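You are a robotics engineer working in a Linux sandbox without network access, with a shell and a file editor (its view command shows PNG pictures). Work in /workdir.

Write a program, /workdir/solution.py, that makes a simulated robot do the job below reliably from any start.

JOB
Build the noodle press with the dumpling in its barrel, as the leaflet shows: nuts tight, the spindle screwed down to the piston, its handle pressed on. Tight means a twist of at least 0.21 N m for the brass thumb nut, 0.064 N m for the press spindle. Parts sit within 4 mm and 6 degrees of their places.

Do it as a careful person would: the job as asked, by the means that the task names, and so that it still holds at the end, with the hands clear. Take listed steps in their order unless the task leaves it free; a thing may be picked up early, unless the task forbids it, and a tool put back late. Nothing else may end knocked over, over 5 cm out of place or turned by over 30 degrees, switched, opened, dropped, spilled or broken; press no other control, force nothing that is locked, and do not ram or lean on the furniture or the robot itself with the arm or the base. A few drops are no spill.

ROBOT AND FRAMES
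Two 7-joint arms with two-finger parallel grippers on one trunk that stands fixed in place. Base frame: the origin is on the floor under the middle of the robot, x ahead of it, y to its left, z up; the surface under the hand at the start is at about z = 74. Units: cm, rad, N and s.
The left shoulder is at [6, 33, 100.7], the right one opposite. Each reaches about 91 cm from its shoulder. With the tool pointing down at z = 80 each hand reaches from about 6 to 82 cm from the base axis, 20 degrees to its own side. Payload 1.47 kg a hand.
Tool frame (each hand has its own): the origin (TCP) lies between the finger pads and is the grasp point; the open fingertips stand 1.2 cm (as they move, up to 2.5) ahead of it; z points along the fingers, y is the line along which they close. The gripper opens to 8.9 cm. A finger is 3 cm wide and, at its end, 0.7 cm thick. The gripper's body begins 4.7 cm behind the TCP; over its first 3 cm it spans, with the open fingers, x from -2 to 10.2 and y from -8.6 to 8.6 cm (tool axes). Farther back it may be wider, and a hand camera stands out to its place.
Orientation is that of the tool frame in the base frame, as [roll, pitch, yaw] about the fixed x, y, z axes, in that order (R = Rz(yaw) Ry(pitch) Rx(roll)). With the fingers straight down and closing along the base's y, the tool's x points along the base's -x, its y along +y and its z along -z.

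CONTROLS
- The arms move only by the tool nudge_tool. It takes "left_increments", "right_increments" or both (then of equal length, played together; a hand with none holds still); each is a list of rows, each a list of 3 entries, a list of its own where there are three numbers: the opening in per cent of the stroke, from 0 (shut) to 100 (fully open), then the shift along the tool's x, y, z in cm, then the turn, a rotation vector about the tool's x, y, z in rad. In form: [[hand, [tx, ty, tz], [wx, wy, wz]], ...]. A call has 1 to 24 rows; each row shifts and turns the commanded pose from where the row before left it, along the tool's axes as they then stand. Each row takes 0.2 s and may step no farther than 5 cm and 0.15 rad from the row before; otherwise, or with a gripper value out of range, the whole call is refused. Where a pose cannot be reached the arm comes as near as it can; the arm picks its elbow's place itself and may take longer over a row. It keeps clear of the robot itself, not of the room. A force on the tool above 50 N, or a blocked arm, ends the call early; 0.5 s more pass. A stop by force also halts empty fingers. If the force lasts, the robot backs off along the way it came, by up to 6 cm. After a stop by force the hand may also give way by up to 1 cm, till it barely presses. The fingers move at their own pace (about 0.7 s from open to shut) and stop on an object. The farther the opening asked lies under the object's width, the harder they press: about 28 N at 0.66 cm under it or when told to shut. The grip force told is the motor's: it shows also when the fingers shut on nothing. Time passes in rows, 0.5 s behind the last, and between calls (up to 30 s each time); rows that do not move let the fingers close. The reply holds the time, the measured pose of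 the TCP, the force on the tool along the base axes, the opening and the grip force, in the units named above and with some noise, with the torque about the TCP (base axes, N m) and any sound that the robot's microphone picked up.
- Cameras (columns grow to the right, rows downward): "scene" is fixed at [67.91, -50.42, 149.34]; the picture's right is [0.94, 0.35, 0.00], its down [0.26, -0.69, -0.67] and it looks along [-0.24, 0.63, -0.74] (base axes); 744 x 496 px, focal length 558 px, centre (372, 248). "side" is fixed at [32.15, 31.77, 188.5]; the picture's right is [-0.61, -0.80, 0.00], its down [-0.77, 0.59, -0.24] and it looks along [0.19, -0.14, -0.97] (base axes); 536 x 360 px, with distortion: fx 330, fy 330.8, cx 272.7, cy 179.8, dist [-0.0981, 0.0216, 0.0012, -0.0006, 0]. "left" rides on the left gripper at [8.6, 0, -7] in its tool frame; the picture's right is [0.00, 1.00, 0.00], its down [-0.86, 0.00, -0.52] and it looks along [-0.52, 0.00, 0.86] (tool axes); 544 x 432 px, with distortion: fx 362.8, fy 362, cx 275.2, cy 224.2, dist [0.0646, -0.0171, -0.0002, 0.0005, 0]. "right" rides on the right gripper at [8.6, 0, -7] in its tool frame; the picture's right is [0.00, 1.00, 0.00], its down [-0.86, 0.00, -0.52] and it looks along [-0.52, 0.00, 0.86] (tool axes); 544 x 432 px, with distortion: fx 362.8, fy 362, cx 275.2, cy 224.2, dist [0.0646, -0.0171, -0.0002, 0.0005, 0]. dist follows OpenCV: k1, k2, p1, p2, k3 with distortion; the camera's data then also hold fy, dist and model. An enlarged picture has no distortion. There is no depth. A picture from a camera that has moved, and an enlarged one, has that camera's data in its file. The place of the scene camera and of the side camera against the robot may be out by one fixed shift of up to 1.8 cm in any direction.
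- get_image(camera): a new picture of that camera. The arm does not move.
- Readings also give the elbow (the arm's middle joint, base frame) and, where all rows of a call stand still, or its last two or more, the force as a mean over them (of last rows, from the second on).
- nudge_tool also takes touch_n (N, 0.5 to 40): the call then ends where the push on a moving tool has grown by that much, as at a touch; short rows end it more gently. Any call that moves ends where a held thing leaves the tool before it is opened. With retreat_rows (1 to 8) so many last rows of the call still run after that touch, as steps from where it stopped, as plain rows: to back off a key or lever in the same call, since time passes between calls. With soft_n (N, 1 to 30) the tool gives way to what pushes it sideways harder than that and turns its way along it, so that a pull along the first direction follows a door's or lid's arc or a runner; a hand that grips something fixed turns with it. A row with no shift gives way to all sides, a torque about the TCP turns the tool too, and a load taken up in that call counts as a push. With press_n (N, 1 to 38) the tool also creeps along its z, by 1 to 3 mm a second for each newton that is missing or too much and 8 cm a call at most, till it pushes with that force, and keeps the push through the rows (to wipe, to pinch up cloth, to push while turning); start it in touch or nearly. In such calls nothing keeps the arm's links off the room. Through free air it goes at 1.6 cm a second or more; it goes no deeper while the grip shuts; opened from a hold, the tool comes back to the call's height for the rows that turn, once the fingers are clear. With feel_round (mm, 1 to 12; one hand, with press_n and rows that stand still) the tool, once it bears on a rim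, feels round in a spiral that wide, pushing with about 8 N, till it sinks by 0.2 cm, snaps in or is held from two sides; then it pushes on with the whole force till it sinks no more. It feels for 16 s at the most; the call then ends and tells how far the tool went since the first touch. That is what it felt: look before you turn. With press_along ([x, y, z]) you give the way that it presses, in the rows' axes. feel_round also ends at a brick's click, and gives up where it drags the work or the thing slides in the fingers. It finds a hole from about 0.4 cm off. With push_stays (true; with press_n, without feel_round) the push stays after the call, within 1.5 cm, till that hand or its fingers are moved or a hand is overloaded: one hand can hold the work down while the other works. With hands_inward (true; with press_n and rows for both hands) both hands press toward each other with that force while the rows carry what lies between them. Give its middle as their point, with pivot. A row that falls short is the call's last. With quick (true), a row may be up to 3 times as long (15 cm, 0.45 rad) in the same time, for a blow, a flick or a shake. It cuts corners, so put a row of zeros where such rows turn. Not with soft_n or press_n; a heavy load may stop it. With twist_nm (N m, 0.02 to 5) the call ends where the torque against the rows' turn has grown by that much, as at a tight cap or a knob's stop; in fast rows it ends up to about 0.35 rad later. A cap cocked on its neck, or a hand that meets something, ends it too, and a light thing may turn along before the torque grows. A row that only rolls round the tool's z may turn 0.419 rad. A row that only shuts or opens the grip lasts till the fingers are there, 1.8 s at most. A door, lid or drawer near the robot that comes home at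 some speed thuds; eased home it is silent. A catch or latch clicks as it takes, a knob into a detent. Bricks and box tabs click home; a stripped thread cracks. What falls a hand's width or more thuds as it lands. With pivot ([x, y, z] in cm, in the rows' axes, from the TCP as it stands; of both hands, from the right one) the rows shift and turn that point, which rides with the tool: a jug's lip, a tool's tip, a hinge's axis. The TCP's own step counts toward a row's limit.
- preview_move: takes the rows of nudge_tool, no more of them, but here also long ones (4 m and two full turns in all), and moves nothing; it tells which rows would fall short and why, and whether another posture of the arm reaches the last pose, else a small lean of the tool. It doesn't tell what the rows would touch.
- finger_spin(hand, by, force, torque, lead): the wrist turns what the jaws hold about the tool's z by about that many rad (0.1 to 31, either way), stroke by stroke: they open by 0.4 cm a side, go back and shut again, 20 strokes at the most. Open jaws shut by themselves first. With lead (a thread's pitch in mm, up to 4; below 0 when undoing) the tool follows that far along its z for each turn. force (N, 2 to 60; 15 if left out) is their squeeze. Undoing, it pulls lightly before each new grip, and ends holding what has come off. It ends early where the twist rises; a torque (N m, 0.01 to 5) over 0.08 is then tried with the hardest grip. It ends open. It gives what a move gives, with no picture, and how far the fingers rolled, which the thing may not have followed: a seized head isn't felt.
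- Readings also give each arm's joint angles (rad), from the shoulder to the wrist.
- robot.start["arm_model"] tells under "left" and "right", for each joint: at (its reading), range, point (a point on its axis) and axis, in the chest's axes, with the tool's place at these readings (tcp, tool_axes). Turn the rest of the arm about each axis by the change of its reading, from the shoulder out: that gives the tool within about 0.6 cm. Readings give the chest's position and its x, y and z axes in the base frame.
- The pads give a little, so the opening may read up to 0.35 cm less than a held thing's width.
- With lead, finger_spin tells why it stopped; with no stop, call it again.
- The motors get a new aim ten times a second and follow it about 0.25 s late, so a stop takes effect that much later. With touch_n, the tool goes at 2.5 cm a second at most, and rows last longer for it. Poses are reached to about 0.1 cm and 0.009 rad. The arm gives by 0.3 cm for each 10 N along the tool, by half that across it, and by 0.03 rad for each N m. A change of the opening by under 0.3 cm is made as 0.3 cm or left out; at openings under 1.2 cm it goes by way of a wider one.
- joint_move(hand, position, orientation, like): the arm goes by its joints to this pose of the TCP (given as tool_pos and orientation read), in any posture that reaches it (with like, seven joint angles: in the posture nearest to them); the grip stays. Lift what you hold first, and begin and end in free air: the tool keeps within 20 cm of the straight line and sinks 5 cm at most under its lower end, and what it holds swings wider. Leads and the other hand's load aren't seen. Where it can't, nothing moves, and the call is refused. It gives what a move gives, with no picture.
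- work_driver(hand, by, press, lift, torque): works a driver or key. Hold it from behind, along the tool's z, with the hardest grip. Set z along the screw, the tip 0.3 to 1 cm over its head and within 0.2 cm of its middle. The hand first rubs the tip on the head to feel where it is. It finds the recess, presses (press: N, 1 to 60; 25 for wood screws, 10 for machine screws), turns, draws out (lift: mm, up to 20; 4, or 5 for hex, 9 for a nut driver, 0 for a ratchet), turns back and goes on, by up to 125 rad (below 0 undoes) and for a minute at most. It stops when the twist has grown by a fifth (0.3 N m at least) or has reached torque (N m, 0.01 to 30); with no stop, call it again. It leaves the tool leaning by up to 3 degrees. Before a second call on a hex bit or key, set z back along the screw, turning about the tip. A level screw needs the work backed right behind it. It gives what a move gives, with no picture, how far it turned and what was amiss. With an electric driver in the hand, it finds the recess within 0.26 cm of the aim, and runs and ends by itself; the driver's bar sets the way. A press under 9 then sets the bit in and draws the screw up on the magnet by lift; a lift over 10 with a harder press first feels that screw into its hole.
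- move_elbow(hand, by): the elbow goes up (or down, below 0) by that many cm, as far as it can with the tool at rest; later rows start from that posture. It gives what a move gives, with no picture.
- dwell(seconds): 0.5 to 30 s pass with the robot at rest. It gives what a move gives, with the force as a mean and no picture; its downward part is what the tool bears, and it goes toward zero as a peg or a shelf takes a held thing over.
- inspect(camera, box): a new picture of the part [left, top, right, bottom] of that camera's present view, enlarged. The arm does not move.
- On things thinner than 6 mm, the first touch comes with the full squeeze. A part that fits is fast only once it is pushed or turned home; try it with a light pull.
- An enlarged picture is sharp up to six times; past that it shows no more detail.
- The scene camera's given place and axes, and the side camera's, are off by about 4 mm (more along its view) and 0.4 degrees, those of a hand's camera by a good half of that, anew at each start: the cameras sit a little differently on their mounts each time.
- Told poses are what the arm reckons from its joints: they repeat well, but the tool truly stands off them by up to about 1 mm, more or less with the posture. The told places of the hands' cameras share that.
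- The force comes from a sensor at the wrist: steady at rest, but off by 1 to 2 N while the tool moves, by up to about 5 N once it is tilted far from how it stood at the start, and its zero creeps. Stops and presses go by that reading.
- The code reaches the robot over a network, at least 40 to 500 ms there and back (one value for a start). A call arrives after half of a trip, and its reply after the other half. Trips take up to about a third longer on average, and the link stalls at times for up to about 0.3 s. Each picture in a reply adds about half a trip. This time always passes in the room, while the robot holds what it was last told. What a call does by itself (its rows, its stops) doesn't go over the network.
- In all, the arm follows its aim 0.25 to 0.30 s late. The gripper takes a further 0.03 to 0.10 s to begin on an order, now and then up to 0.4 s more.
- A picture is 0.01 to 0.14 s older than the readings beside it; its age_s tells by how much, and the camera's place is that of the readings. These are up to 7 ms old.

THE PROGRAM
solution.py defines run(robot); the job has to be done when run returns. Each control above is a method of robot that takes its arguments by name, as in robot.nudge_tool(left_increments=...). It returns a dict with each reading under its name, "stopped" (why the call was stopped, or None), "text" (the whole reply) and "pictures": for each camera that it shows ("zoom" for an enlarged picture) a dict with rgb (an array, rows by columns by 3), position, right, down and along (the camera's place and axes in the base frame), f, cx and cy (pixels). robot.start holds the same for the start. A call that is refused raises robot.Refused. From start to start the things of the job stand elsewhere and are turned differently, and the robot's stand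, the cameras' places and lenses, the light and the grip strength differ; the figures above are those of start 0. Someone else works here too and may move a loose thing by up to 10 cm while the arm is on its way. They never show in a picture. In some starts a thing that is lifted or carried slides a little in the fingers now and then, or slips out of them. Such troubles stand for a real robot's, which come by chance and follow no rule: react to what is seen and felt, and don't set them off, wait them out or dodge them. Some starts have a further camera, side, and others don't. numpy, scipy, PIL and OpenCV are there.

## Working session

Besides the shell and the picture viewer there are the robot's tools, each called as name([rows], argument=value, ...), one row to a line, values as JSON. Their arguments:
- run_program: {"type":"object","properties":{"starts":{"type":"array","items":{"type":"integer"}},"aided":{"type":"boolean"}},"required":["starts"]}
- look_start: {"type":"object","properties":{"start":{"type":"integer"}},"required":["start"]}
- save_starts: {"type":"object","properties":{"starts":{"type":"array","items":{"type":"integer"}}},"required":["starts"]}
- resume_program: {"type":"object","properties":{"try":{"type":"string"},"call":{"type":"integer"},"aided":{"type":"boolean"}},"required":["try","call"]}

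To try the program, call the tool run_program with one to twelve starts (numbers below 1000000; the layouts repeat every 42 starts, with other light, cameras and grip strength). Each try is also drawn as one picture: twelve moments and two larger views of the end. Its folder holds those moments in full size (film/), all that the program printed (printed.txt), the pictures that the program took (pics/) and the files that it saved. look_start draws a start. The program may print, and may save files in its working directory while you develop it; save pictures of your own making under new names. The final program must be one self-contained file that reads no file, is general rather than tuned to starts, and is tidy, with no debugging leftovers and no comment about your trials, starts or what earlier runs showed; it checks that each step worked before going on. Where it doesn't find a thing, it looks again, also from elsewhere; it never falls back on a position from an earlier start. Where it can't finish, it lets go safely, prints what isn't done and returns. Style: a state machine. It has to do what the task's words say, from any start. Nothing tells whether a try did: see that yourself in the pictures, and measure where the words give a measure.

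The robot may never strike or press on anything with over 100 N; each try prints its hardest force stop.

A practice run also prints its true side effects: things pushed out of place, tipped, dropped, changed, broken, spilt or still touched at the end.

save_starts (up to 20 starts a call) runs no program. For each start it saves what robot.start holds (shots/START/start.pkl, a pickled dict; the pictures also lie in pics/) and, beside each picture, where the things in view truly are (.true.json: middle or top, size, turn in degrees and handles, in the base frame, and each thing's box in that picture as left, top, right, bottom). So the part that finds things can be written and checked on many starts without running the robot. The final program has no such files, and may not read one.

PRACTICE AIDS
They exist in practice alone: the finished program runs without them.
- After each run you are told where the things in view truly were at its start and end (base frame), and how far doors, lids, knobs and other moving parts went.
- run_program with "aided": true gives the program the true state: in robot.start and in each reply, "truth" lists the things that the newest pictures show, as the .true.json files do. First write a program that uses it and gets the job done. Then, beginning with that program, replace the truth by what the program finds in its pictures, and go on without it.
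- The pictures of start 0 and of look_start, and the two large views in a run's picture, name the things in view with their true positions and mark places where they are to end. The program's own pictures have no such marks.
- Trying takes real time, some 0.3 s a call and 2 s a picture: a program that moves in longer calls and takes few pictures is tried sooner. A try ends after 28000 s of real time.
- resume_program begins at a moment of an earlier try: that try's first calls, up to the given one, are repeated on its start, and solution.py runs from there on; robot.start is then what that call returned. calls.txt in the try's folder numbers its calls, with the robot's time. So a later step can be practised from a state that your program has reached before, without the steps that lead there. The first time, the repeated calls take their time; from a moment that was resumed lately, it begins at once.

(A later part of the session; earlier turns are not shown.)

```bash
cd /workdir; ls; wc -l src/*.py; cat src/f_job.py
```

```text
dev
pics
runs
shots
solution.py
src
start0
tools
v
  197 src/a_geometry.py
  125 src/b_parts.py
  410 src/c_vision.py
  166 src/d_arm.py
  235 src/e_plan.py
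  537 src/f_job.py
 1670 total


# ----------------------------------------------------------------------------- the job

MOUNT_PLAY = np.array([0.3, 0.3, 0.3, 0.006, 0.006, 0.006])
IN_HOLDERS = ("leg", "spindle")
PATIENCE = 7    # troubles with one part before the job is given up


class State(enum.Enum):
    SURVEY = enum.auto()        # find the trays and all parts
    CHOOSE = enum.auto()        # pick the next part, the hand and the grasp
    REACH = enum.auto()         # bring the hand up to the part
    GRASP = enum.auto()         # take it and lift it
    PUT_DOWN = enum.auto()      # stand it on a tray, to be taken anew
    ALIGN = enum.auto()         # carry it to the press and line it up
    SEAT = enum.auto()          # lower it into its place
    RELEASE = enum.auto()       # let go and draw back
    CHECK = enum.auto()         # see that it sits where it should
    SCREW = enum.auto()         # turn it tight
    PRESS = enum.auto()         # press it on from above
    RECOVER = enum.auto()       # get clear after trouble
    SEARCH = enum.auto()        # find a part that is not where it was
    FIND_PRESS = enum.auto()    # find the press where it has been moved
    GAUGE = enum.auto()         # feel how far a long part has slid in the fingers
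    FINISH = enum.auto()
    GIVE_UP = enum.auto()
    END = enum.auto()


class Job:
    """The state machine: each state is the method of its name, which returns the next state."""

    def __init__(self, robot):
        self.link = Link(robot)
        self.arms = [Arm(self.link, hand) for hand in ("right", "left")]
        self.arm = None         # the one at work; the other is parked
        self.scene = Scene()
        self.todo = [step for step in LEAFLET for _ in range(step.count)]
        self.part = self.plan = None
        self.origin = None      # where the held part was taken
        self.failed = []        # the plans that ran into trouble with this part, once for each trouble

    @property
    def step(self):
        return self.todo[0]

    def run(self, state=State.SURVEY):
        while state is not State.END:
            try:
                state = self.enter(state)
            except Trouble as trouble:
                print(f"{self.step.kind if self.todo else 'at the end'}: {trouble}")
                self.failed.append(self.plan)
                if state in (State.FINISH, State.GIVE_UP):
                    state = State.END
                elif state is State.SURVEY or len(self.failed) > PATIENCE + 1:
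                    state = State.GIVE_UP
                else:
                    state = State.RECOVER

    def enter(self, state):
        return getattr(self, state.name.lower())()

    # ------------------------------------------------------------------ moving and looking

    def park(self, arm):
        if norm(arm.pose.p - arm.parking.p) > 2:
            arm.move(*route(arm, arm.parking, self.scene))

    def travel(self, arm, goal, **options):
        """Moves a hand to goal round everything, with the other one out of the way."""
        if arm is not self.arm:
            if self.arm:
                self.park(self.arm)
            self.arm = arm
        if abs(arm.reading("joint angles")[2]) > 0.9 and not arm.load and norm(goal.p - arm.pose.p) > 15:
            self.park(arm)
            arm.unwind()
        arm.move(*route(arm, goal, self.scene), **options)

    def look_round(self, arm, target, stations):
        """Views of target from (turn, lean, distance) stations, or from this side of those out of reach."""
        views = []
        for turn, lean, distance in stations:
            for pose in (arm.viewpoint(target, turn, lean, distance), arm.viewpoint(target, turn / 2, 40, distance)):
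                if arm.slack([pose])[0] > 0 and room(arm, self.scene.obstacles(arm.load), pose) > SAFE:
                    self.travel(arm, pose)
                    views.append(arm.look())
                    break
        return views

    def see_press(self, views):
        """Corrects the press's pose as this hand sees it; tells whether it is there."""
        return follow_sliding(views, self.scene.press, 0.2, 5, self.scene.loose) > 0

    # ------------------------------------------------------------------------------ survey

    def survey(self):
        views = {arm: [arm.last_view] for arm in self.arms}
        for arm in self.arms:
            arm.unwind()
        for arm, y in zip(self.arms + self.arms[1:], (-20, 20, 58)):
            views[arm] += self.look_round(arm, np.array([52, y, TRAY]), [(0, 22, 44)])
        rounds = [[(95, 0, 45), (-95, 0, 45), (0, 30, 40)], [(50, 15, 41), (-50, 15, 41), (140, 0, 45)]]
        for stations in rounds:
            trays = find_trays(sum(views.values(), []), (54, 18), (40, 76))
            for arm in self.arms if trays else ():
                tray = min(trays, key=lambda tray: abs(tray.pose.p[1] - 40 * arm.side))
                views[arm] += self.look_round(arm, tray.pose(TRAY * UP), stations)
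            self.take_stock(views)
            if not self.missing():
                return State.CHOOSE
        raise Trouble("not found: " + ", ".join(self.missing()))

    def surveyor(self, point):
        """The arm on whose side of the trays' middle a point lies; the left one has the foot, too."""
        return self.arms[int(point[1] > np.mean([tray.pose.p[1] for tray in self.scene.trays]) - 9)]

    def missing(self):
        found = [body.kind for body in self.scene.bodies]
        return [kind for kind, count in [("foot", 1)] + [(step.kind, step.count) for step in LEAFLET]
                if found.count(kind) < count]

    def take_stock(self, views):
        """Finds the trays and the parts in both hands' views, and corrects the cameras' poses by them."""
        scene, every = self.scene, sum(views.values(), [])
        scene.loose, scene.press, scene.holders = [], [], []
        for kinds, reach in ((("foot", "dish", "plate", "cup", "barrel", "dumpling", "piston", "yoke", "nut"), 0.7),
                             (("leg", "sleeve", "spindle", "handle"), 0.3)):
            scene.trays = find_trays(every, (54, 18), (40, 76))
            if not scene.trays:
                return
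            found = [each for kind in kinds for each in self.candidates(every, kind, (54, 18), (34, 70))]
            for score, body in sorted(found, key=lambda each: -each[0]):
                if score > FAINT and body.kind in self.missing() and scene.is_free(body):
                    (scene.press if body.kind == "foot" else scene.loose).append(body)
            for arm in self.arms:
                own = [Group([body], [0.5, 0.5, 0, 0, 0, 0.05 * bool(body.shape.period)])
                       for body in scene.bodies if self.surveyor(body.pose.p) is arm]
                arm.mount = fit(views[arm], own, reach, scene.bodies, MOUNT_PLAY)
        for body in scene.press:
            body.pose = upright(body.pose.p, wrap(body.pose.yaw, THIRD))
        for body in scene.loose:
            if body.kind in (*IN_HOLDERS, "sleeve"):
                scene.holders.append(Body("holder", upright([*body.pose.p[:2], TRAY])))

    def candidates(self, views, kind, centre, span, anywhere=False):
        """Places where the views show a part standing: the foot on the table, all else on the trays."""
        def floor(places):
            depth = self.scene.depth(places)
            on_tray = np.where((depth > 1) & (kind != "foot"), TRAY + 0.1 * (kind in IN_HOLDERS), np.nan)
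            return np.where(depth < (-5 if kind == "foot" else -1 if anywhere else -math.inf), TABLE, on_tray)

        most = 4 + (STEPS[kind].count if kind in STEPS else -2)
        found = search(views, kind, Pose(), centre, span, floor, most, self.scene.bodies)
        for _, body in found if kind in IN_HOLDERS else ():
            body.pose = upright(body.pose.p, max(self.scene.trays, key=lambda tray: tray.depth(body.pose.p)).pose.yaw)
        return found

    # --------------------------------------------------------------------- fetching a part

    def choose(self):
        if not self.todo:
            return State.FINISH
        if self.part not in self.scene.loose:
            self.part = min((body for body in self.scene.loose if body.kind == self.step.kind),
                            key=lambda body: norm(body.pose.p - self.scene.press[0].pose.p))
        self.plan = plan_for(self.arms, self.step, self.part, self.scene, list(filter(None, self.failed)))
        return State.REACH

    def reach(self):
        arm, part, scene = self.plan.arm, self.part, self.scene
        arm.grip(self.step.opening)
        for height, step in ((3, 0.3), (0, 0.15)):
            self.travel(arm, self.plan.take.near(part.pose) + height * UP)
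            seen = follow_sliding([arm.look()], [part], step, 4, scene.loose + scene.press)
            if seen <= (FAINT if part.kind in IN_HOLDERS else CLEAR):
                raise Trouble("it is not where it was")
        return State.GRASP

    def come_in(self, grasp):
        """Brings the open fingers round the part, feeling for anything in their way."""
        arm, near, goal = self.arm, grasp.near(self.part.pose), self.part.pose @ grasp.pose
        arm.follow([near, *arm.between(near, goal, 0.5)], touch_n=7)
        if norm(arm.pose.p - goal.p) > 0.3:
            raise Trouble("the fingers met something on their way in")

    def is_held(self):
        """Whether the part is between the fingers: by the feel, or by sight if it is too soft for that."""
        arm, step = self.arm, self.step
        if abs(arm.width - step.width) > 0.3 + 0.15 * step.width:
            return False
        return arm.reading("gripper_force") > 0.55 or step.kind == "dumpling" and is_pale([arm.look()], self.part, 80)

    def check_hold(self):
        if not self.is_held():
            raise Trouble("it is not in the fingers")

    def grasp(self):
        arm, self.origin = self.arm, self.part.pose
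        self.come_in(self.plan.take)
        arm.grip(self.step.squeeze)
        self.check_hold()
        arm.take(self.part)
        arm.hold.p[1] = self.plan.take.pose.inverse().p[1]
        arm.move(arm.pose + 3.5 * UP, step=0.8)
        self.check_hold()
        return State.PUT_DOWN if self.plan.spot else State.ALIGN

    def see_load(self):
        """Takes a view, and corrects the held part's pose by it: it may have slid down or along the pads."""
        self.check_hold()
        arm, view = self.arm, self.arm.look()
        if self.step.kind == "dumpling":    # squeezed, it no longer has its drawn shape
            return view
        along = polar(1, heading(arm.pose.R[:, 1]) + math.pi / 2)
        slides = [Pose(shift * along) for shift in np.arange(-1.6, 1.7, 0.2)]
        slides += [Pose(-shift * UP) for shift in np.arange(0.2, 2.7, 0.15) if not self.step.probes]
        play = [0.2, 0.1, 0.1, 0.03, 0.02, 0.003] if self.step.kind == "dish" else [0.2, 0.05, 0.03, 0.003, 0.02, 0.003]
        before = arm.load.pose.R
        track([view], [arm.load], arm.pose, play, slides, 0.2, 0.1, self.scene.press)
        if self.step.kind == "leg" and norm(rotvec(before.T @ arm.load.pose.R)) < 0.022:
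            arm.load.pose = Pose(arm.load.pose.p, before)   # seen from above, so small a tilt is unsure
        arm.take(arm.load)
        return view

    def put_down(self):
        spot = self.plan.spot
        self.travel(self.arm, self.plan.tool(spot) + 4.5 * UP)
        self.see_load()
        self.arm.move(self.plan.tool(spot) + 3.1 * UP)
        self.arm.creep(-3.6 * UP, 5, 0.15)
        self.let_go()
        self.part.pose = upright([*self.part.pose.p[:2], spot.p[2]], self.part.pose.yaw)
        return State.CHOOSE

    def let_go(self):
        """Opens the fingers and draws them back along their axis."""
        arm = self.arm
        arm.load = None
        arm.grip(self.step.opening)
        arm.follow(arm.between(arm.pose, arm.pose @ Pose(-self.step.back * UP), 1.5))

    # ---------------------------------------------------------------------- building it in

    def gap(self):
        """How far the part is above its place."""
        return self.part.pose.p[2] - self.scene.place(self.step).p[2]

    def hover(self, height, aside=Pose()):
        """The tool pose that holds the part that far above where it meets its guide."""
        return self.plan.tool(self.scene.place(self.step) @ aside) + (self.step.entry + height) * UP

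    def lower(self, gap, touch, pace):
        """Lowers the held part to that gap, or until it meets that force."""
        if self.gap() > gap:
            self.arm.creep((gap - self.gap()) * UP, touch, pace)
        self.check_hold()

    def see_place(self, view):
        """Corrects the poses of the press and of the part's guides; tells whether the press is there."""
        if not self.see_press([view]):
            return False
        guides, frame = self.scene.guides(self.step), upright(self.scene.press[0].pose.p)
        if guides[0].kind != "foot":
            fit([view], [Group(guides, [0.05, 0.05, 0, 0, 0, 0.002], frame)], 0.25, self.scene.bodies)
        return True

    def align(self):
        arm, scene, hover = self.arm, self.scene, self.hover(3.5)
        shifts = sorted(itertools.product((0, -3), (0, 3, -3, 6, -6), (0, 3)), key=norm)
        tools = [hover + (hover.R @ [x, y, 0] * [1, 1, 0] + z * UP) for x, y, z in shifts]
        self.travel(arm, lookout(arm, tools, scene.aims(self.step), scene) or hover)
        if not self.see_place(self.see_load()):
            return State.FIND_PRESS
        self.travel(arm, self.hover(0.9), step=0.4, touch_n=7)
        view = self.see_load()
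        if visible(scene.aims(self.step), view, scene.bodies).mean() > 0.2 and not self.see_place(view):
            raise Trouble("the press does not show")
        return State.SEAT

    def seat(self):
        arm, step = self.arm, self.step
        inside = max(step.entry - 0.9, 0)
        tries = [Pose(), *(Pose(polar(0.16, k * math.pi / 3)) for k in (0, 3, 1, 4, 2, 5))]
        if step.kind in ("leg", "plate", "yoke"):
            tries += [upright(yaw=side * (0.07 if step.kind == "leg" else 0.02)) for side in (1, -1)]
        elif step.kind == "handle":
            tries += [Pose(polar(0.3, k * math.pi / 5)) for k in range(10)]
        self.link.heard.clear()
        for aside in tries:
            if not arm.follow([self.hover(1.1, aside), self.hover(0.5, aside)], touch_n=7):
                self.lower(inside - 0.1, 5, 0.1)
            self.check_hold()
            if self.gap() < (step.entry + inside) / 2:
                break
        else:
            raise Trouble("it does not go in")
        for _ in range(3):
            if self.gap() > 1:
                self.lower(0.7, 10, 0.5)
        for depth, push in [(0.6 + push / 30, push) for push in step.pushes] or [(0, 4)]:
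            self.lower(-depth, push, 0.1)
            if self.gap() < 0.25:
                break
        if not -0.45 < self.gap() < min(max(step.entry - 0.9, 0.45), 2.6):
            raise Trouble("it does not come to rest in its place")
        return State.RELEASE

    def release(self):
        scene, part = self.scene, self.part
        self.let_go()
        part.pose = scene.place(self.step)
        if part.kind == "dumpling":
            part.pose.p[2] = scene.built("barrel")[0].pose.p[2]
        scene.loose.remove(part)
        scene.press.append(part)
        return State.CHECK

    def inspect_press(self, aims):
        """A view of the press from where the hand sees the most of some points."""
        arm, stations = self.arm, itertools.product((24, 32), (0, 15, 30, -15), (0, 40, -40, 80, -80, 120, -120))
        tools = [arm.viewpoint(aims.mean(0), turn, lean, distance) for distance, lean, turn in stations]
        tools.sort(key=lambda tool: norm(tool.p - arm.pose.p) + 10 * abs(arm.turn(tool) - arm.turn(arm.pose)))
        if tool := lookout(arm, tools, aims, self.scene):
            self.travel(arm, tool)
        return arm.look()

    def is_snapped(self):
        return self.part.kind == "handle" and "snap" in self.link.heard

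    def is_in_place(self, body, views):
        """Whether the views show a part upright in its place; of an earlier leg, nothing to the contrary."""
        found, others = Body(body.kind, body.pose), [other for other in self.scene.bodies if other is not body]
        if body.kind == "leg":
            seen = follow_leaning(views, found, others)
            return (seen > 0 and found.pose.tilt < 0.04) or (seen < CLEAR and body is not self.part)
        fit(views, [Group([found], [0.3, 0.3, 0.3, 0.04, 0.04, 0])], 0.5, others)
        if max(likeness([view], [found], others) or 0 for view in views) < 0.36:
            return False
        if body.kind == "dumpling" and not is_pale(views[1:], found, 20):
            return False
        off = found.middle - body.middle
        return self.is_snapped() or (norm(off[:2]) < 0.39 and abs(off[2]) < 0.55 and found.pose.tilt < 0.09)

    def check(self):
        part, scene, legs = self.part, self.scene, self.scene.built("leg")
        crown = part.skin[part.shape.skin[:, 2] > part.shape.height - 0.1] + 0.1 * UP
        views = [self.arm.look(), self.inspect_press(np.r_[crown, *[[leg.top + UP] * 4 for leg in legs]])]
        if not self.see_press(views):
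            return State.FIND_PRESS
        for body in legs[::-1] if part.kind == "leg" else [part]:
            if not self.is_in_place(body, views):
                self.part = body
                scene.press.remove(body)
                scene.loose.append(body)
                raise Trouble("it is not in its place")
        if self.step.thread:
            return State.SCREW
        return State.PRESS if part.kind == "handle" and not self.is_snapped() else self.done()

    def done(self):
        self.todo.pop(0)
        self.failed = []
        return State.CHOOSE

    # ------------------------------------------------------------------------ making it fast

    def screw(self):
        part, step, thread = self.part, self.step, self.step.thread
        arm, run = plan_strokes(self.arms, step, part.pose, self.scene.obstacles(part))
        arm.grip(step.opening)
        self.travel(arm, run[0].near(part.pose))
        if not self.see_press([arm.look()]):
            return State.FIND_PRESS
        self.come_in(run[0])
        home = self.scene.press[0].pose.p[2] + thread.home
        turned, stopped, tight = 0.0, False, False
        while not tight:
            if turned > 70:
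                raise Trouble("it does not get tight")
            idle = arm.reading("ft_torque")[2]
            arm.grip(0)
            self.check_hold()
            before = arm.turn(arm.pose)
            if stopped:
                stopped, tight = False, self.withstands(idle + thread.tight + 0.07)
            else:
                stopped = self.stroke(run, part.pose.p[2] - home < 1.2 * thread.pitch)
            angle = before - arm.turn(arm.pose)
            turned += angle
            part.pose.p[2] = max(home, part.pose.p[2] - angle * thread.pitch / (2 * math.pi))
            if not tight:
                arm.grip(step.opening)
                self.swing_back(run)
        if part.pose.p[2] - home > 0.4 * (step.seat - thread.home):
            raise Trouble("it jams before it is down")
        self.let_go()
        part.pose.p[2] = home
        return self.done()

    def stroke(self, run, slowly):
        """Turns the held part clockwise as far as the wrist goes; tells whether the twist stopped it."""
        arm, thread, span = self.arm, self.step.thread, rad(15) * (len(run) - 1)
        sink, twist = -(0.1 + span * thread.pitch / (4 * math.pi)) * UP, thread.tight + 0.13
        if run[0].lean:
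            poses = [self.part.pose @ grasp.pose + sink for grasp in run]
            return arm.follow([pose for a, b in zip([arm.pose, *poses], poses) for pose in arm.between(a, b)],
                              twist_nm=twist)
        count = math.ceil(span / (0.13 if slowly else 0.3))
        arm.nudge([(sink @ arm.pose.R, STILL)])
        return arm.nudge([(STILL, span / count * UP)] * count, twist_nm=twist)

    def withstands(self, twist):
        """Turns the held part on by small steps; tells whether the twist, read at rest, gets that high."""
        arm, axis = self.arm, upright(self.part.pose.p)
        step = arm.pose.inverse() @ axis @ upright(yaw=-0.1) @ axis.inverse() @ arm.pose
        for _ in range(9):
            arm.nudge([(step.p, rotvec(step.R))])
            if arm.reading("ft_torque")[2] >= twist:
                return True
        return False

    def swing_back(self, run):
        """Brings the open fingers back to the start of a stroke."""
        arm, poses = self.arm, [self.part.pose @ grasp.pose for grasp in reversed(run)]
        if run[0].lean:
            arm.move(*[pose for pose in poses[:-1] if arm.turn(pose) > arm.turn(arm.pose)], poses[-1])
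        else:
            angle = arm.turn(poses[-1]) - arm.turn(arm.pose)
            count = max(1, math.ceil(angle / 0.4))
            arm.nudge([(STILL, -angle / count * UP)] * count)
            arm.follow([poses[-1]])

    def press(self):
        """Presses on the handle's hub with the shut fingers until it snaps on."""
        arm, tools = self.arm, [self.part.pose @ grasp.pose for grasp in grasps(self.step, (0, 10, -10, 20, -20))]
        tools = [Pose(self.part.top + 1.5 * UP - fingertip(0) * tool.R[:, 2], tool.R) for tool in tools]
        arm.grip(0)
        self.travel(arm, next((tool for tool, slack in zip(tools, arm.slack(tools)) if slack > 0), tools[0]))
        if arm.creep(-2.3 * UP, 6, 0.1):
            for force in (22, 30, 38):
                if not self.is_snapped():
                    arm.press_down(force)
        arm.move(arm.pose + 4 * UP)
        arm.grip(self.step.opening)
        if not self.is_snapped():
            raise Trouble("it does not snap on")
        return State.CHECK

    # ----------------------------------------------------------------------------- trouble

    def recover(self):
        arm, part, step, scene = self.arm, self.part, self.step, self.scene
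        over = arm.load and norm((part.pose.p - scene.place(step).p)[:2]) < 1.5
        if arm.load and self.is_held():
            if over and self.gap() < step.entry + 3:
                arm.move(arm.pose + (step.entry + 3.5 - self.gap()) * UP, step=0.8)
            if len(self.failed) > PATIENCE:
                return State.GIVE_UP
            if not step.probes and self.failed.count(self.plan) > 1:
                self.plan = Plan(arm, self.plan.take, self.plan.take, self.origin)
            return State.PUT_DOWN if self.plan.spot else State.GAUGE if step.probes and over else State.ALIGN
        if over:
            return State.RELEASE
        arm.load = None
        if clearance(scene.obstacles(), arm.pose, arm.width) < SAFE:
            self.let_go()
        if len(self.failed) > PATIENCE:
            return State.GIVE_UP
        return State.CHECK if part in scene.press else State.SEARCH

    def search(self):
        """Looks round where the part was last, then round the trays and the press."""
        part, scene = self.part, self.scene
        for target, span in [(part.pose.p, 16), *[(each.pose.p, 26) for each in scene.trays + scene.press[:1]]]:
            target = np.array([*target[:2], TRAY])
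            arm = min(self.arms, key=lambda arm: norm(target - arm.shoulder))
            arm.grip(STROKE)
            views = self.look_round(arm, target, [(70, 10, 42), (-70, 10, 42), (0, 30, 40)])
            scene.loose.remove(part)
            found = self.candidates(views, part.kind, target, (span, span), anywhere=True)
            found = [each for each in found if each[0] > FAINT and scene.is_free(each[1])]
            askew = Body(part.kind, part.pose)
            if (score := follow_leaning(views, askew, scene.bodies)) > CLEAR:
                found.append((score, askew))
            scene.loose.append(part)
            if found:
                part.pose = max(found, key=lambda each: each[0])[1].pose
                return State.CHOOSE
        raise Trouble("it is nowhere to be seen")

    def find_press(self):
        scene = self.scene
        views = self.look_round(self.arm, scene.press[0].pose.p, [(0, 20, 48), (60, 10, 48), (-60, 10, 48)])
        for step, count in ((0.8, 15), (0.4, 3)):
            follow_sliding(views, scene.press, step, count, scene.loose)
        raise Trouble("the press has been moved" if self.see_press(views) else "the press is nowhere to be seen")

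    def gauge(self):
        arm, step, place = self.arm, self.step, self.scene.place(self.step)
        arm.hold = self.plan.take.pose.inverse()
        points, spots = self.scene.obstacles(arm.load), [place @ Pose(probe) for probe in step.probes]
        spot = max(spots, key=lambda spot: clearance(points, self.plan.tool(spot), arm.width))
        self.travel(arm, self.plan.tool(spot) + (step.entry + 3.5) * UP)
        if not arm.creep(-(step.entry + 4) * UP, 5, 0.12):
            raise Trouble("its lower end meets nothing")
        self.check_hold()
        arm.load.pose = arm.load.pose + (spot.p[2] - arm.load.pose.p[2]) * UP
        arm.take(arm.load)
        arm.move(arm.pose + (step.entry + 3.5) * UP)
        return State.ALIGN

    # ----------------------------------------------------------------------------- the end

    def finish(self):
        print("The noodle press is built.")
        for arm in self.arms:
            self.park(arm)
        return State.END

    def give_up(self):
        print("Not done:", ", ".join(step.kind for step in self.todo))
        arm = self.arm
        if arm and arm.load:
            with contextlib.suppress(Trouble):
                self.travel(arm, self.origin @ arm.hold.inverse() + 4.5 * UP)
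            arm.creep((TABLE - 0.5 - arm.load.pose.p[2]) * UP, 5, 0.2)
            self.let_go()
        for arm in self.arms:
            self.park(arm)
        return State.END


def run(robot):
    Job(robot).run()
```

```bash
cd /workdir; cat src/a_geometry.py src/b_parts.py src/d_arm.py
```

```text
"""Builds the noodle press from the parts on the two trays, in the leaflet's order.

Parts are found by fitting their drawn shapes to the edges in the hand cameras' pictures.
Lengths are in cm, angles in rad, forces in N and twists in N m.
"""
import contextlib
import copy
import enum
import functools
import itertools
import math
import re
from dataclasses import dataclass

import cv2
import numpy as np
from scipy.spatial.transform import Rotation

# ---------------------------------------------------------------------------- geometry

UP = np.array([0.0, 0.0, 1.0])
THIRD = 2 * math.pi / 3
rad = math.radians
norm = np.linalg.norm


def rot(vector):
    return Rotation.from_rotvec(vector).as_matrix()


def rotvec(matrix):
    return Rotation.from_matrix(matrix).as_rotvec()


def wrap(angle, period=2 * math.pi):
    return (angle + period / 2) % period - period / 2


def polar(radius, angle, z=0.0):
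    return np.array([radius * math.cos(angle), radius * math.sin(angle), z])


def heading(vector):
    return math.atan2(vector[1], vector[0])


class Pose:
    """A place p and a turn R; `a @ b` chains two poses and `a(points)` maps points."""

    def __init__(self, p=(0, 0, 0), R=None):
        self.p = np.array(p, float)
        self.R = np.eye(3) if R is None else R

    def __matmul__(self, other):
        return Pose(self.p + self.R @ other.p, self.R @ other.R)

    def __call__(self, points):
        return np.asarray(points) @ self.R.T + self.p

    def __add__(self, shift):
        return Pose(self.p + shift, self.R)

    def local(self, points):
        return (np.asarray(points) - self.p) @ self.R

    def inverse(self):
        return Pose(-self.R.T @ self.p, self.R.T)

    @property
    def yaw(self):
        return math.atan2(self.R[1, 0] - self.R[0, 1], self.R[0, 0] + self.R[1, 1])

    @property
    def tilt(self):
        return math.acos(min(1.0, max(-1.0, self.R[2, 2])))


def upright(p=(0, 0, 0), yaw=0.0):
    return Pose(p, rot(yaw * UP))


def tool_axes(facing, lean=0.0, roll=0.0):
    """Fingers down, the camera on the side `facing`, then leant that way and rolled sideways."""
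    return rot(facing * UP) @ rot([roll, 0, 0]) @ rot([0, -lean, 0]) @ np.diag([1.0, -1, -1])


class Prism:
    """A convex polygon, grown by a radius that changes with height: (z, radius) pairs."""

    def __init__(self, profile, corners=((0, 0),), pose=None, hole=False):
        self.z, self.r = np.array(profile, float).T
        self.corners = np.array(corners, float)[:, :2]
        self.pose = pose or Pose()
        self.hole = hole

    def distance(self, points):
        """Roughly the distance of points from the surface, below zero inside."""
        points = self.pose.local(points)
        x, y, z = points[..., 0], points[..., 1], points[..., 2]
        if len(self.corners) == 1:
            across = np.hypot(x - self.corners[0, 0], y - self.corners[0, 1])
        else:
            across, inside = np.inf, len(self.corners) > 2
            for a, b in zip(self.corners, np.roll(self.corners, -1, 0)):
                (ex, ey), dx, dy = b - a, x - a[0], y - a[1]
                t = np.clip((dx * ex + dy * ey) / (ex * ex + ey * ey), 0, 1)
                across = np.minimum(across, np.hypot(dx - t * ex, dy - t * ey))
                inside = inside & (ex * dy > ey * dx)
            across = np.where(inside, -across, across)
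        ends = np.maximum(self.z[0] - z, z - self.z[-1]) - (0.1 if self.hole else 0)
        return np.maximum(across - np.interp(z, self.z, self.r), ends)

    def ring(self, z, radius, spacing):
        """Points round the prism at one height, and the tangents there."""
        def middles(length, least=0):
            count = max(least, round(length / spacing))
            return (np.arange(count) + 0.5) / max(count, 1)

        points, angles = [], []
        after = np.roll(self.corners, -1, 0)
        bend = 2 * math.pi / len(self.corners)
        for a, b in zip(self.corners, after):
            normal = heading(b - a) - math.pi / 2
            run = middles(norm(b - a), 2 if norm(b - a) else 0)
            arc = middles(radius * bend, round(bend * 1.3) if radius else 0)
            points += [a + run[:, None] * (b - a), np.tile(b, (len(arc), 1))]
            angles += [np.full(len(run), normal), normal + bend * arc]
        angles = np.concatenate(angles)
        cos, sin, zero = np.cos(angles), np.sin(angles), np.zeros(len(angles))
        points = np.c_[np.concatenate(points) + radius * np.c_[cos, sin], zero + z]
        return self.pose(points), np.c_[-sin, cos, zero] @ self.pose.R.T

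    def flanks(self, eye, spacing):
        """Points on the outline of a round prism's side as seen from eye, and the tangents."""
        eye = self.pose.local(eye) - [*self.corners[0], 0]
        for z0, z1, r0, r1 in zip(self.z, self.z[1:], self.r, self.r[1:]):
            if len(self.corners) > 1 or self.hole or z1 - z0 < spacing / 2:
                continue
            slope = (r1 - r0) / (z1 - z0)
            cosine = (r0 + slope * (eye[2] - z0)) / (norm(eye[:2]) + 1e-9)
            count = round((z1 - z0) / spacing + 0.5)
            t = ((np.arange(count) + 0.5) / count)[:, None]
            for side in (-1, 1) if abs(cosine) < 1 else ():
                angle = heading(eye) + side * math.acos(cosine)
                a, b = polar(r0, angle, z0), polar(r1, angle, z1)
                points = a + t * (b - a) + [*self.corners[0], 0]
                yield self.pose(points), np.tile(self.pose.R @ (b - a) / norm(b - a), (count, 1))


class Shape:
    """Prisms less the holes in them.

    It looks the same after a turn by period (0: after any turn). Of a smooth shape only the
    outline shows as an edge.
    """

    def __init__(self, *prisms, period=0.0, smooth=False):
        self.prisms, self.period, self.smooth = prisms, period, smooth
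        skin, rings = [], []
        for prism in prisms:
            levels = np.union1d(prism.z[[0, -1]], np.arange(prism.z[0], prism.z[-1], 0.8))
            skin += [prism.ring(z, np.interp(z, prism.z, prism.r), 0.8)[0] for z in levels]
            for z, radius in zip(prism.z, prism.r):
                points, tangents = prism.ring(z, radius, 0.2 + 0.04 * (radius + np.ptp(prism.corners)))
                solids = [other for other in prisms if other is not prism and not (other.hole or prism.hole)]
                free = np.ones(len(points), bool)
                for other in solids:
                    free &= other.distance(points + (0.01 if z < prism.z[-1] else -0.01) * UP) > 0
                rings.append((points[free], tangents[free]))
        self.skin, self.rings = np.concatenate(skin), rings
        self.height = self.skin[:, 2].max()
        self.radius = norm(self.skin[:, :2], axis=1).max()
        self.middle = self.height / 2 * UP

    def distance(self, points):
        distance = np.inf
        for prism in self.prisms:
            own = prism.distance(points)
            distance = np.maximum(distance, -own) if prism.hole else np.minimum(distance, own)
        return distance

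    def hides(self, points, eye, through=False):
        """Which points the shape hides from eye (with through: also which it stands behind)."""
        rays = eye - points
        rays /= norm(rays, axis=1, keepdims=True)
        steps = np.r_[0.06:0.7:0.12, 0.8:4:0.25, 4:max(self.height, self.radius) + 4:0.5]
        steps = np.r_[steps, -steps[:16]] if through else steps
        return self.distance(points[:, None] + steps[:, None] * rays[:, None]).min(1) < -0.012

    def edges(self, eye):
        """Points on the edges that show from eye, and their tangents, in the shape's frame."""
        found = self.rings + [flank for prism in self.prisms for flank in prism.flanks(eye, 0.4)]
        points, tangents = (np.concatenate(each) for each in zip(*found))
        rays = eye - points
        seen = np.abs((rays * tangents).sum(1)) < 0.9 * norm(rays, axis=1) + (np.abs(tangents[:, 2]) > 0.9) * 99
        seen &= (np.abs(self.distance(points)) < 0.03) & ~self.hides(points, eye, self.smooth)
        return points[seen], tangents[seen]


# ------------------------------------------------------------------------------- parts

TABLE = 74.0        # height of the table's top
TRAY = 74.4         # height of the trays' floors
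RIM = 75.4          # height of the trays' rims
LEG_CIRCLE = 7.2    # from the press's axis to its legs
DISH_WALL = 0.64    # how far from its axis the fingers lie on the dish's wall
CORNERS = [polar(LEG_CIRCLE, k * THIRD) for k in range(3)]


def tube(radius, z0, z1, **rest):
    return Prism([(z0, radius), (z1, radius)], **rest)


def square(side):
    return [polar(side / math.sqrt(2), (k + 0.5) * math.pi / 2) for k in range(4)]


SHAPES = {
    "foot": Shape(
        Prism([(0, 9.8), (1.0, 9.8), (1.4, 9.3)]), tube(4.8, 1.4, 1.7), tube(4.42, 1.6, 1.7, hole=True),
        *[tube(1.4, 1.4, 3.2, corners=[c]) for c in CORNERS],
        *[tube(0, 0.5, 3.2, corners=square(1.02), pose=upright(c, heading(c)), hole=True) for c in CORNERS],
        period=THIRD),
    "dish": Shape(Prism([(0, 4.2), (1.7, 5.2)]), Prism([(0.25, 4.0), (1.7, 5.05)], hole=True)),
    "leg": Shape(
        tube(0, 0, 1.7, corners=square(1.0)), tube(0.83, 1.7, 7.68), Prism([(7.68, 0.39), (19.9, 0.39)])),
    "plate": Shape(
        tube(1.6, 0, 0.8, corners=CORNERS), tube(3.07, 0, 0.8, hole=True),
        *[tube(0.44, 0, 0.8, corners=[c], hole=True) for c in CORNERS], period=THIRD),
    "cup": Shape(tube(3.01, 0, 2.38), tube(3.49, 0.8, 1.0), tube(2.74, 0.42, 2.38, hole=True)),
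    "barrel": Shape(tube(2.68, 0, 6.18), tube(2.39, 0, 6.18, hole=True)),
    "dumpling": Shape(
        Prism([(0, 1.3), (0.1, 1.7), (0.4, 2.0), (0.8, 2.1), (2.6, 2.1), (3.0, 2.0), (3.3, 1.7), (3.4, 1.3)]),
        smooth=True),
    "piston": Shape(tube(2.3, 0, 1.2), tube(0.79, 1.2, 5.15)),
    "sleeve": Shape(tube(0.79, 0, 9.48), tube(0.44, 0, 9.48, hole=True)),
    "yoke": Shape(
        *[tube(1.25, 0, 0.8, corners=[(0, 0, 0), c]) for c in CORNERS], tube(1.68, 0, 1.95),
        tube(0.7, 0, 1.95, hole=True), *[tube(0.44, 0, 0.8, corners=[c], hole=True) for c in CORNERS],
        period=THIRD),
    "nut": Shape(tube(0.75, 0, 0.42), tube(1.35, 0.42, 1.38), tube(0.44, 0, 1.38, hole=True)),
    "spindle": Shape(tube(0.65, 0, 6.05), tube(1.46, 6.05, 7.25), tube(0.49, 7.25, 8.5)),
    "handle": Shape(
        tube(1.08, 0, 2.47),
        *[tube(radius, start, end, pose=Pose(1.75 * UP, rot([side * math.pi / 2, 0, 0])))
          for side in (-1, 1) for radius, start, end in ((0.37, 0.5, 3.1), (0.78, 3.0, 7.5))],
        period=math.pi),
    "holder": Shape(tube(1.3, 0, 2.0)),
}


@dataclass(eq=False)
class Body:
    """A part and where it is believed to be."""
    kind: str
    pose: Pose

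    @property
    def shape(self):
        return SHAPES[self.kind]

    @property
    def middle(self):
        return self.pose(self.shape.middle)

    @property
    def top(self):
        return self.pose(self.shape.height * UP)

    @property
    def skin(self):
        return self.pose(self.shape.skin)


@dataclass
class Thread:
    home: float     # height of the part's underside above the table when it is tight
    pitch: float
    tight: float    # the least twist that it has to take


@dataclass
class Step:
    """One picture of the leaflet."""
    kind: str
    guide: str              # the part that it goes on or in
    seat: float             # height of its underside above the table where it is let go
    entry: float            # how far it slides along its guide on the way there
    width: float            # between the pads
    opening: float          # of the fingers as they come and go
    tips: float             # height of the lowest fingertip above its underside
    leans: tuple = (0,)     # of the hand that holds it, in degrees
    pushes: tuple = (8, 8)  # the forces that seat it, tried in turn; none: it is left to slide in
    squeeze: float = 0.0    # the opening asked as the fingers close
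    count: int = 1
    thread: Thread = None
    probes: tuple = ()      # flat spots beside its place, on which its lower end can be felt

    @property
    def back(self):
        """How far along its axis the hand comes in on the part."""
        return SHAPES[self.kind].height - self.tips + 2.5


LEAFLET = [
    Step("dish", "foot", 1.4, 0.6, 0.5, 1.6, 1.06, (1, -1), pushes=(4, 4)),
    Step("leg", "foot", 1.5, 1.7, 0.8, 3.0, 13.7, (0, 15, 30, 40), pushes=(4, 4, 14), count=3,
         probes=((0, 3, -0.1), (0, -3, -0.1))),
    Step("plate", "leg", 9.2, 12.2, 2.54, 3.5, 0.15),
    Step("cup", "plate", 9.2, 0.8, 6.04, 7.8, 1.15, (0, 15, -15)),
    Step("barrel", "cup", 9.6, 2.0, 5.35, 7.3, 3.2, (0, 15, -15, 30)),
    Step("dumpling", "barrel", 14.2, 1.6, 4.2, 5.8, 1.8, (0, 15, -15, 30), pushes=(), squeeze=3.72),
    Step("piston", "barrel", 13.0, 2.8, 1.6, 3.5, 3.1, (0, 15, -15, 25), pushes=(3, 3)),
    Step("sleeve", "leg", 10.0, 11.4, 1.58, 3.5, 6.0, (0, 15, 30, 40), count=3),
    Step("yoke", "leg", 19.5, 1.9, 3.38, 5.0, 0.95, (0, 8, -8)),
    Step("nut", "leg", 21.04, 0.4, 2.77, 4.4, 0.3, (0, 10, -10, 20), pushes=(4, 4), count=3,
         thread=Thread(20.3, 0.125, 0.21)),
    Step("spindle", "yoke", 20.35, 1.15, 2.89, 4.6, 5.0, (0, 15, 30, 40), pushes=(4, 4),
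         thread=Thread(18.2, 0.35, 0.064), probes=[polar(3.2, k * THIRD, -0.05) for k in range(3)]),
    Step("handle", "spindle", 25.5, 1.2, 2.2, 4.0, 0.9, (0, 10, -10, 20, -20), pushes=(19, 19)),
]
STEPS = {step.kind: step for step in LEAFLET}


# -------------------------------------------------------------------------------- arms

STROKE = 8.89   # the fingers' widest opening
STILL = [0.0, 0.0, 0.0]


class Trouble(Exception):
    """Something did not go as planned."""


class Link:
    """The robot, its latest readings and the sounds that it has heard."""

    def __init__(self, robot):
        self.robot, self.reply, self.heard = robot, robot.start, set()

    def call(self, control, **arguments):
        try:
            reply = getattr(self.robot, control)(**arguments)
        except self.robot.Refused as refusal:
            raise Trouble(f"{control} was refused: {refusal}") from refusal
        for sounds in re.findall(r"heard: (.*)", reply["text"]):
            self.heard.update(re.findall(r"\w+", sounds))
        self.reply = {**self.reply, "stopped": None, **reply}
        return self.reply


class Arm:
    """One arm with its hand, its camera and the part that it holds."""

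    def __init__(self, link, hand):
        self.link, self.hand, self.side = link, hand, 1 if hand == "left" else -1
        start = link.robot.start
        chest, model = Pose(start["chest position"], np.array(start["chest axes"]).T), start["arm_model"][hand]
        self.zero, self.pivots = np.array(model["at"]), chest(model["point"])
        self.axes = np.array(model["axis"]) @ chest.R.T / norm(model["axis"], axis=1, keepdims=True)
        self.tool = chest @ Pose(model["tcp"], np.array(model["tool_axes"]).T)
        self.shoulder = self.pivots[0]
        self.parking = Pose([*(self.shoulder + polar(46, self.side * 0.6))[:2], 110], tool_axes(self.side * 0.6))
        self.mount = np.zeros(6)    # the correction of the camera's pose
        self.asked = STROKE
        self.load = None            # the held Body
        self.hold = None            # and its pose in the tool frame
        self.last_view = self.view()

    def reading(self, name):
        return self.link.reply[f"{self.hand}_{name}"]

    @property
    def pose(self):
        return Pose(self.reading("tool_pos"), Rotation.from_euler("xyz", self.reading("orientation")).as_matrix())

    @property
    def width(self):
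        return self.reading("width")

    def azimuth(self, point):
        return heading(point - self.shoulder)

    def turn(self, pose):
        """The side that the camera is on, from straight away from the shoulder."""
        return wrap(Pose(R=pose.R * [1, -1, -1]).yaw - self.azimuth(pose.p))

    def joints(self, poses):
        """Joint angles with the elbow up for tool poses; not a number where there are none."""
        p, R = np.array([pose.p for pose in poses]), np.array([pose.R for pose in poses])
        q = np.array([[-self.side * self.azimuth(pose.p), 0.2, 0, 1.8, 0, 1.2, self.side * self.turn(pose)]
                      for pose in poses])
        for _ in range(16):
            turned, shift, lines = np.tile(np.eye(3), (len(q), 1, 1)), np.zeros((len(q), 3)), []
            for pivot, axis, angles in zip(self.pivots, self.axes, (q - self.zero).T):
                pivot, axis = turned @ pivot + shift, turned @ axis
                spin = rot(axis * angles[:, None])
                turned, shift = spin @ turned, np.einsum("nij,nj->ni", spin, shift - pivot) + pivot
                lines.append((pivot, axis))
            reached = turned @ self.tool.p + shift
            error = np.c_[(p - reached) / 30, rotvec(R @ (turned @ self.tool.R).transpose(0, 2, 1))]
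            solved = norm(error, axis=1) < 0.004
            if solved.all():
                break
            rates = np.stack([np.c_[np.cross(axis, reached - pivot) / 30, axis] for pivot, axis in lines], 1)
            rates[:, 2] = 0
            change = np.linalg.solve(rates @ rates.transpose(0, 2, 1) + 3e-4 * np.eye(7), rates @ error[..., None])
            q += change[..., 0] / np.maximum(1, np.abs(change).max(1) / 0.4)
        return np.where(solved[:, None], q, np.nan)

    def slack(self, poses):
        """How far the joints stay from awkward angles at tool poses; below zero where they do not."""
        q = self.joints(poses).T
        return np.nan_to_num(np.min([q[3] - 0.62, 1.5 - np.abs(q[4]), q[5] - 0.2, 2.75 - np.abs(q[6])], 0), nan=-1)

    def between(self, a, b, step=4.0):
        """Poses from a to b, a row apart, turning the way round that the wrist can."""
        yaw = self.turn(b) - self.turn(a) + wrap(self.azimuth(b.p) - self.azimuth(a.p))
        rest = rotvec(a.R.T @ rot(-yaw * UP) @ b.R)
        count = max(1, math.ceil(max(norm(b.p - a.p) / step, (abs(yaw) + norm(rest)) / 0.14)))
        return [Pose(a.p + t * (b.p - a.p), rot(t * yaw * UP) @ a.R @ rot(t * rest))
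                for t in np.arange(1, count + 1) / count]

    def call(self, control, **arguments):
        """Works a control, keeps track of the load, and tells whether the call was cut short."""
        reply = self.link.call(control, **arguments)
        if self.load:
            self.load.pose = self.pose @ self.hold
        return bool(reply["stopped"])

    def nudge(self, steps, **options):
        """Plays (shift, turn) steps; tells whether they were cut short."""
        rows = [[100 * self.asked / STROKE, list(map(float, shift)), list(map(float, turn))] for shift, turn in steps]
        return any(self.call("nudge_tool", **{f"{self.hand}_increments": rows[k:k + 24]}, **options)
                   for k in range(0, len(rows), 24))

    def follow(self, poses, **options):
        steps = [a.inverse() @ b for a, b in zip([self.pose, *poses], poses)]
        return self.nudge([(step.p, rotvec(step.R)) for step in steps], **options)

    def move(self, *goals, step=4.0, **options):
        """Goes through the goals in straight lines, and makes sure that it got there."""
        stops = [self.pose, *goals]
        stopped = self.follow([pose for a, b in zip(stops, goals) for pose in self.between(a, b, step)], **options)
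        for _ in range(2):
            miss = self.pose.inverse() @ goals[-1]
            if norm(miss.p) < 0.25 and norm(rotvec(miss.R)) < 0.02:
                return
            if stopped or norm(miss.p) > 4:
                break
            stopped = self.follow(self.between(self.pose, goals[-1], 1.0))
        if stopped or norm(miss.p) > 1:
            raise Trouble(f"the {self.hand} hand fell short: {self.link.reply['stopped']}")

    def creep(self, shift, touch, step):
        """Shifts the hand until it meets a force; tells whether it did."""
        return self.follow(self.between(self.pose, self.pose + shift, step), touch_n=touch)

    def press_down(self, force):
        self.nudge([(STILL, STILL)] * 12, press_n=force, press_along=(-UP @ self.pose.R).tolist())

    def grip(self, width):
        self.asked = min(max(float(width), 0.0), STROKE)
        self.nudge([(STILL, STILL)])

    def take(self, body):
        self.load, self.hold = body, self.pose.inverse() @ body.pose

    def unwind(self):
        """Goes to the parking place by the joints, which brings the elbow up."""
        self.move(self.pose + max(0, self.parking.p[2] - self.pose.p[2]) * UP)
        self.call("joint_move", hand=self.hand, position=self.parking.p.tolist(),
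                  orientation=Rotation.from_matrix(self.parking.R).as_euler("xyz").tolist(),
                  like=self.joints([self.parking])[0].tolist())

    def view(self):
        """The view in the latest reply."""
        return View(self.link.reply["pictures"][self.hand], self.pose, self.width, self.mount)

    def look(self):
        self.call("get_image", camera=self.hand)
        self.last_view = self.view()
        return self.last_view

    def viewpoint(self, target, turn, lean, distance):
        """The tool pose from which the camera looks at target."""
        R = tool_axes(self.azimuth(target) + rad(turn), rad(lean))
        return Pose(target - R @ (CAMERA + distance * SIGHT), R)
```

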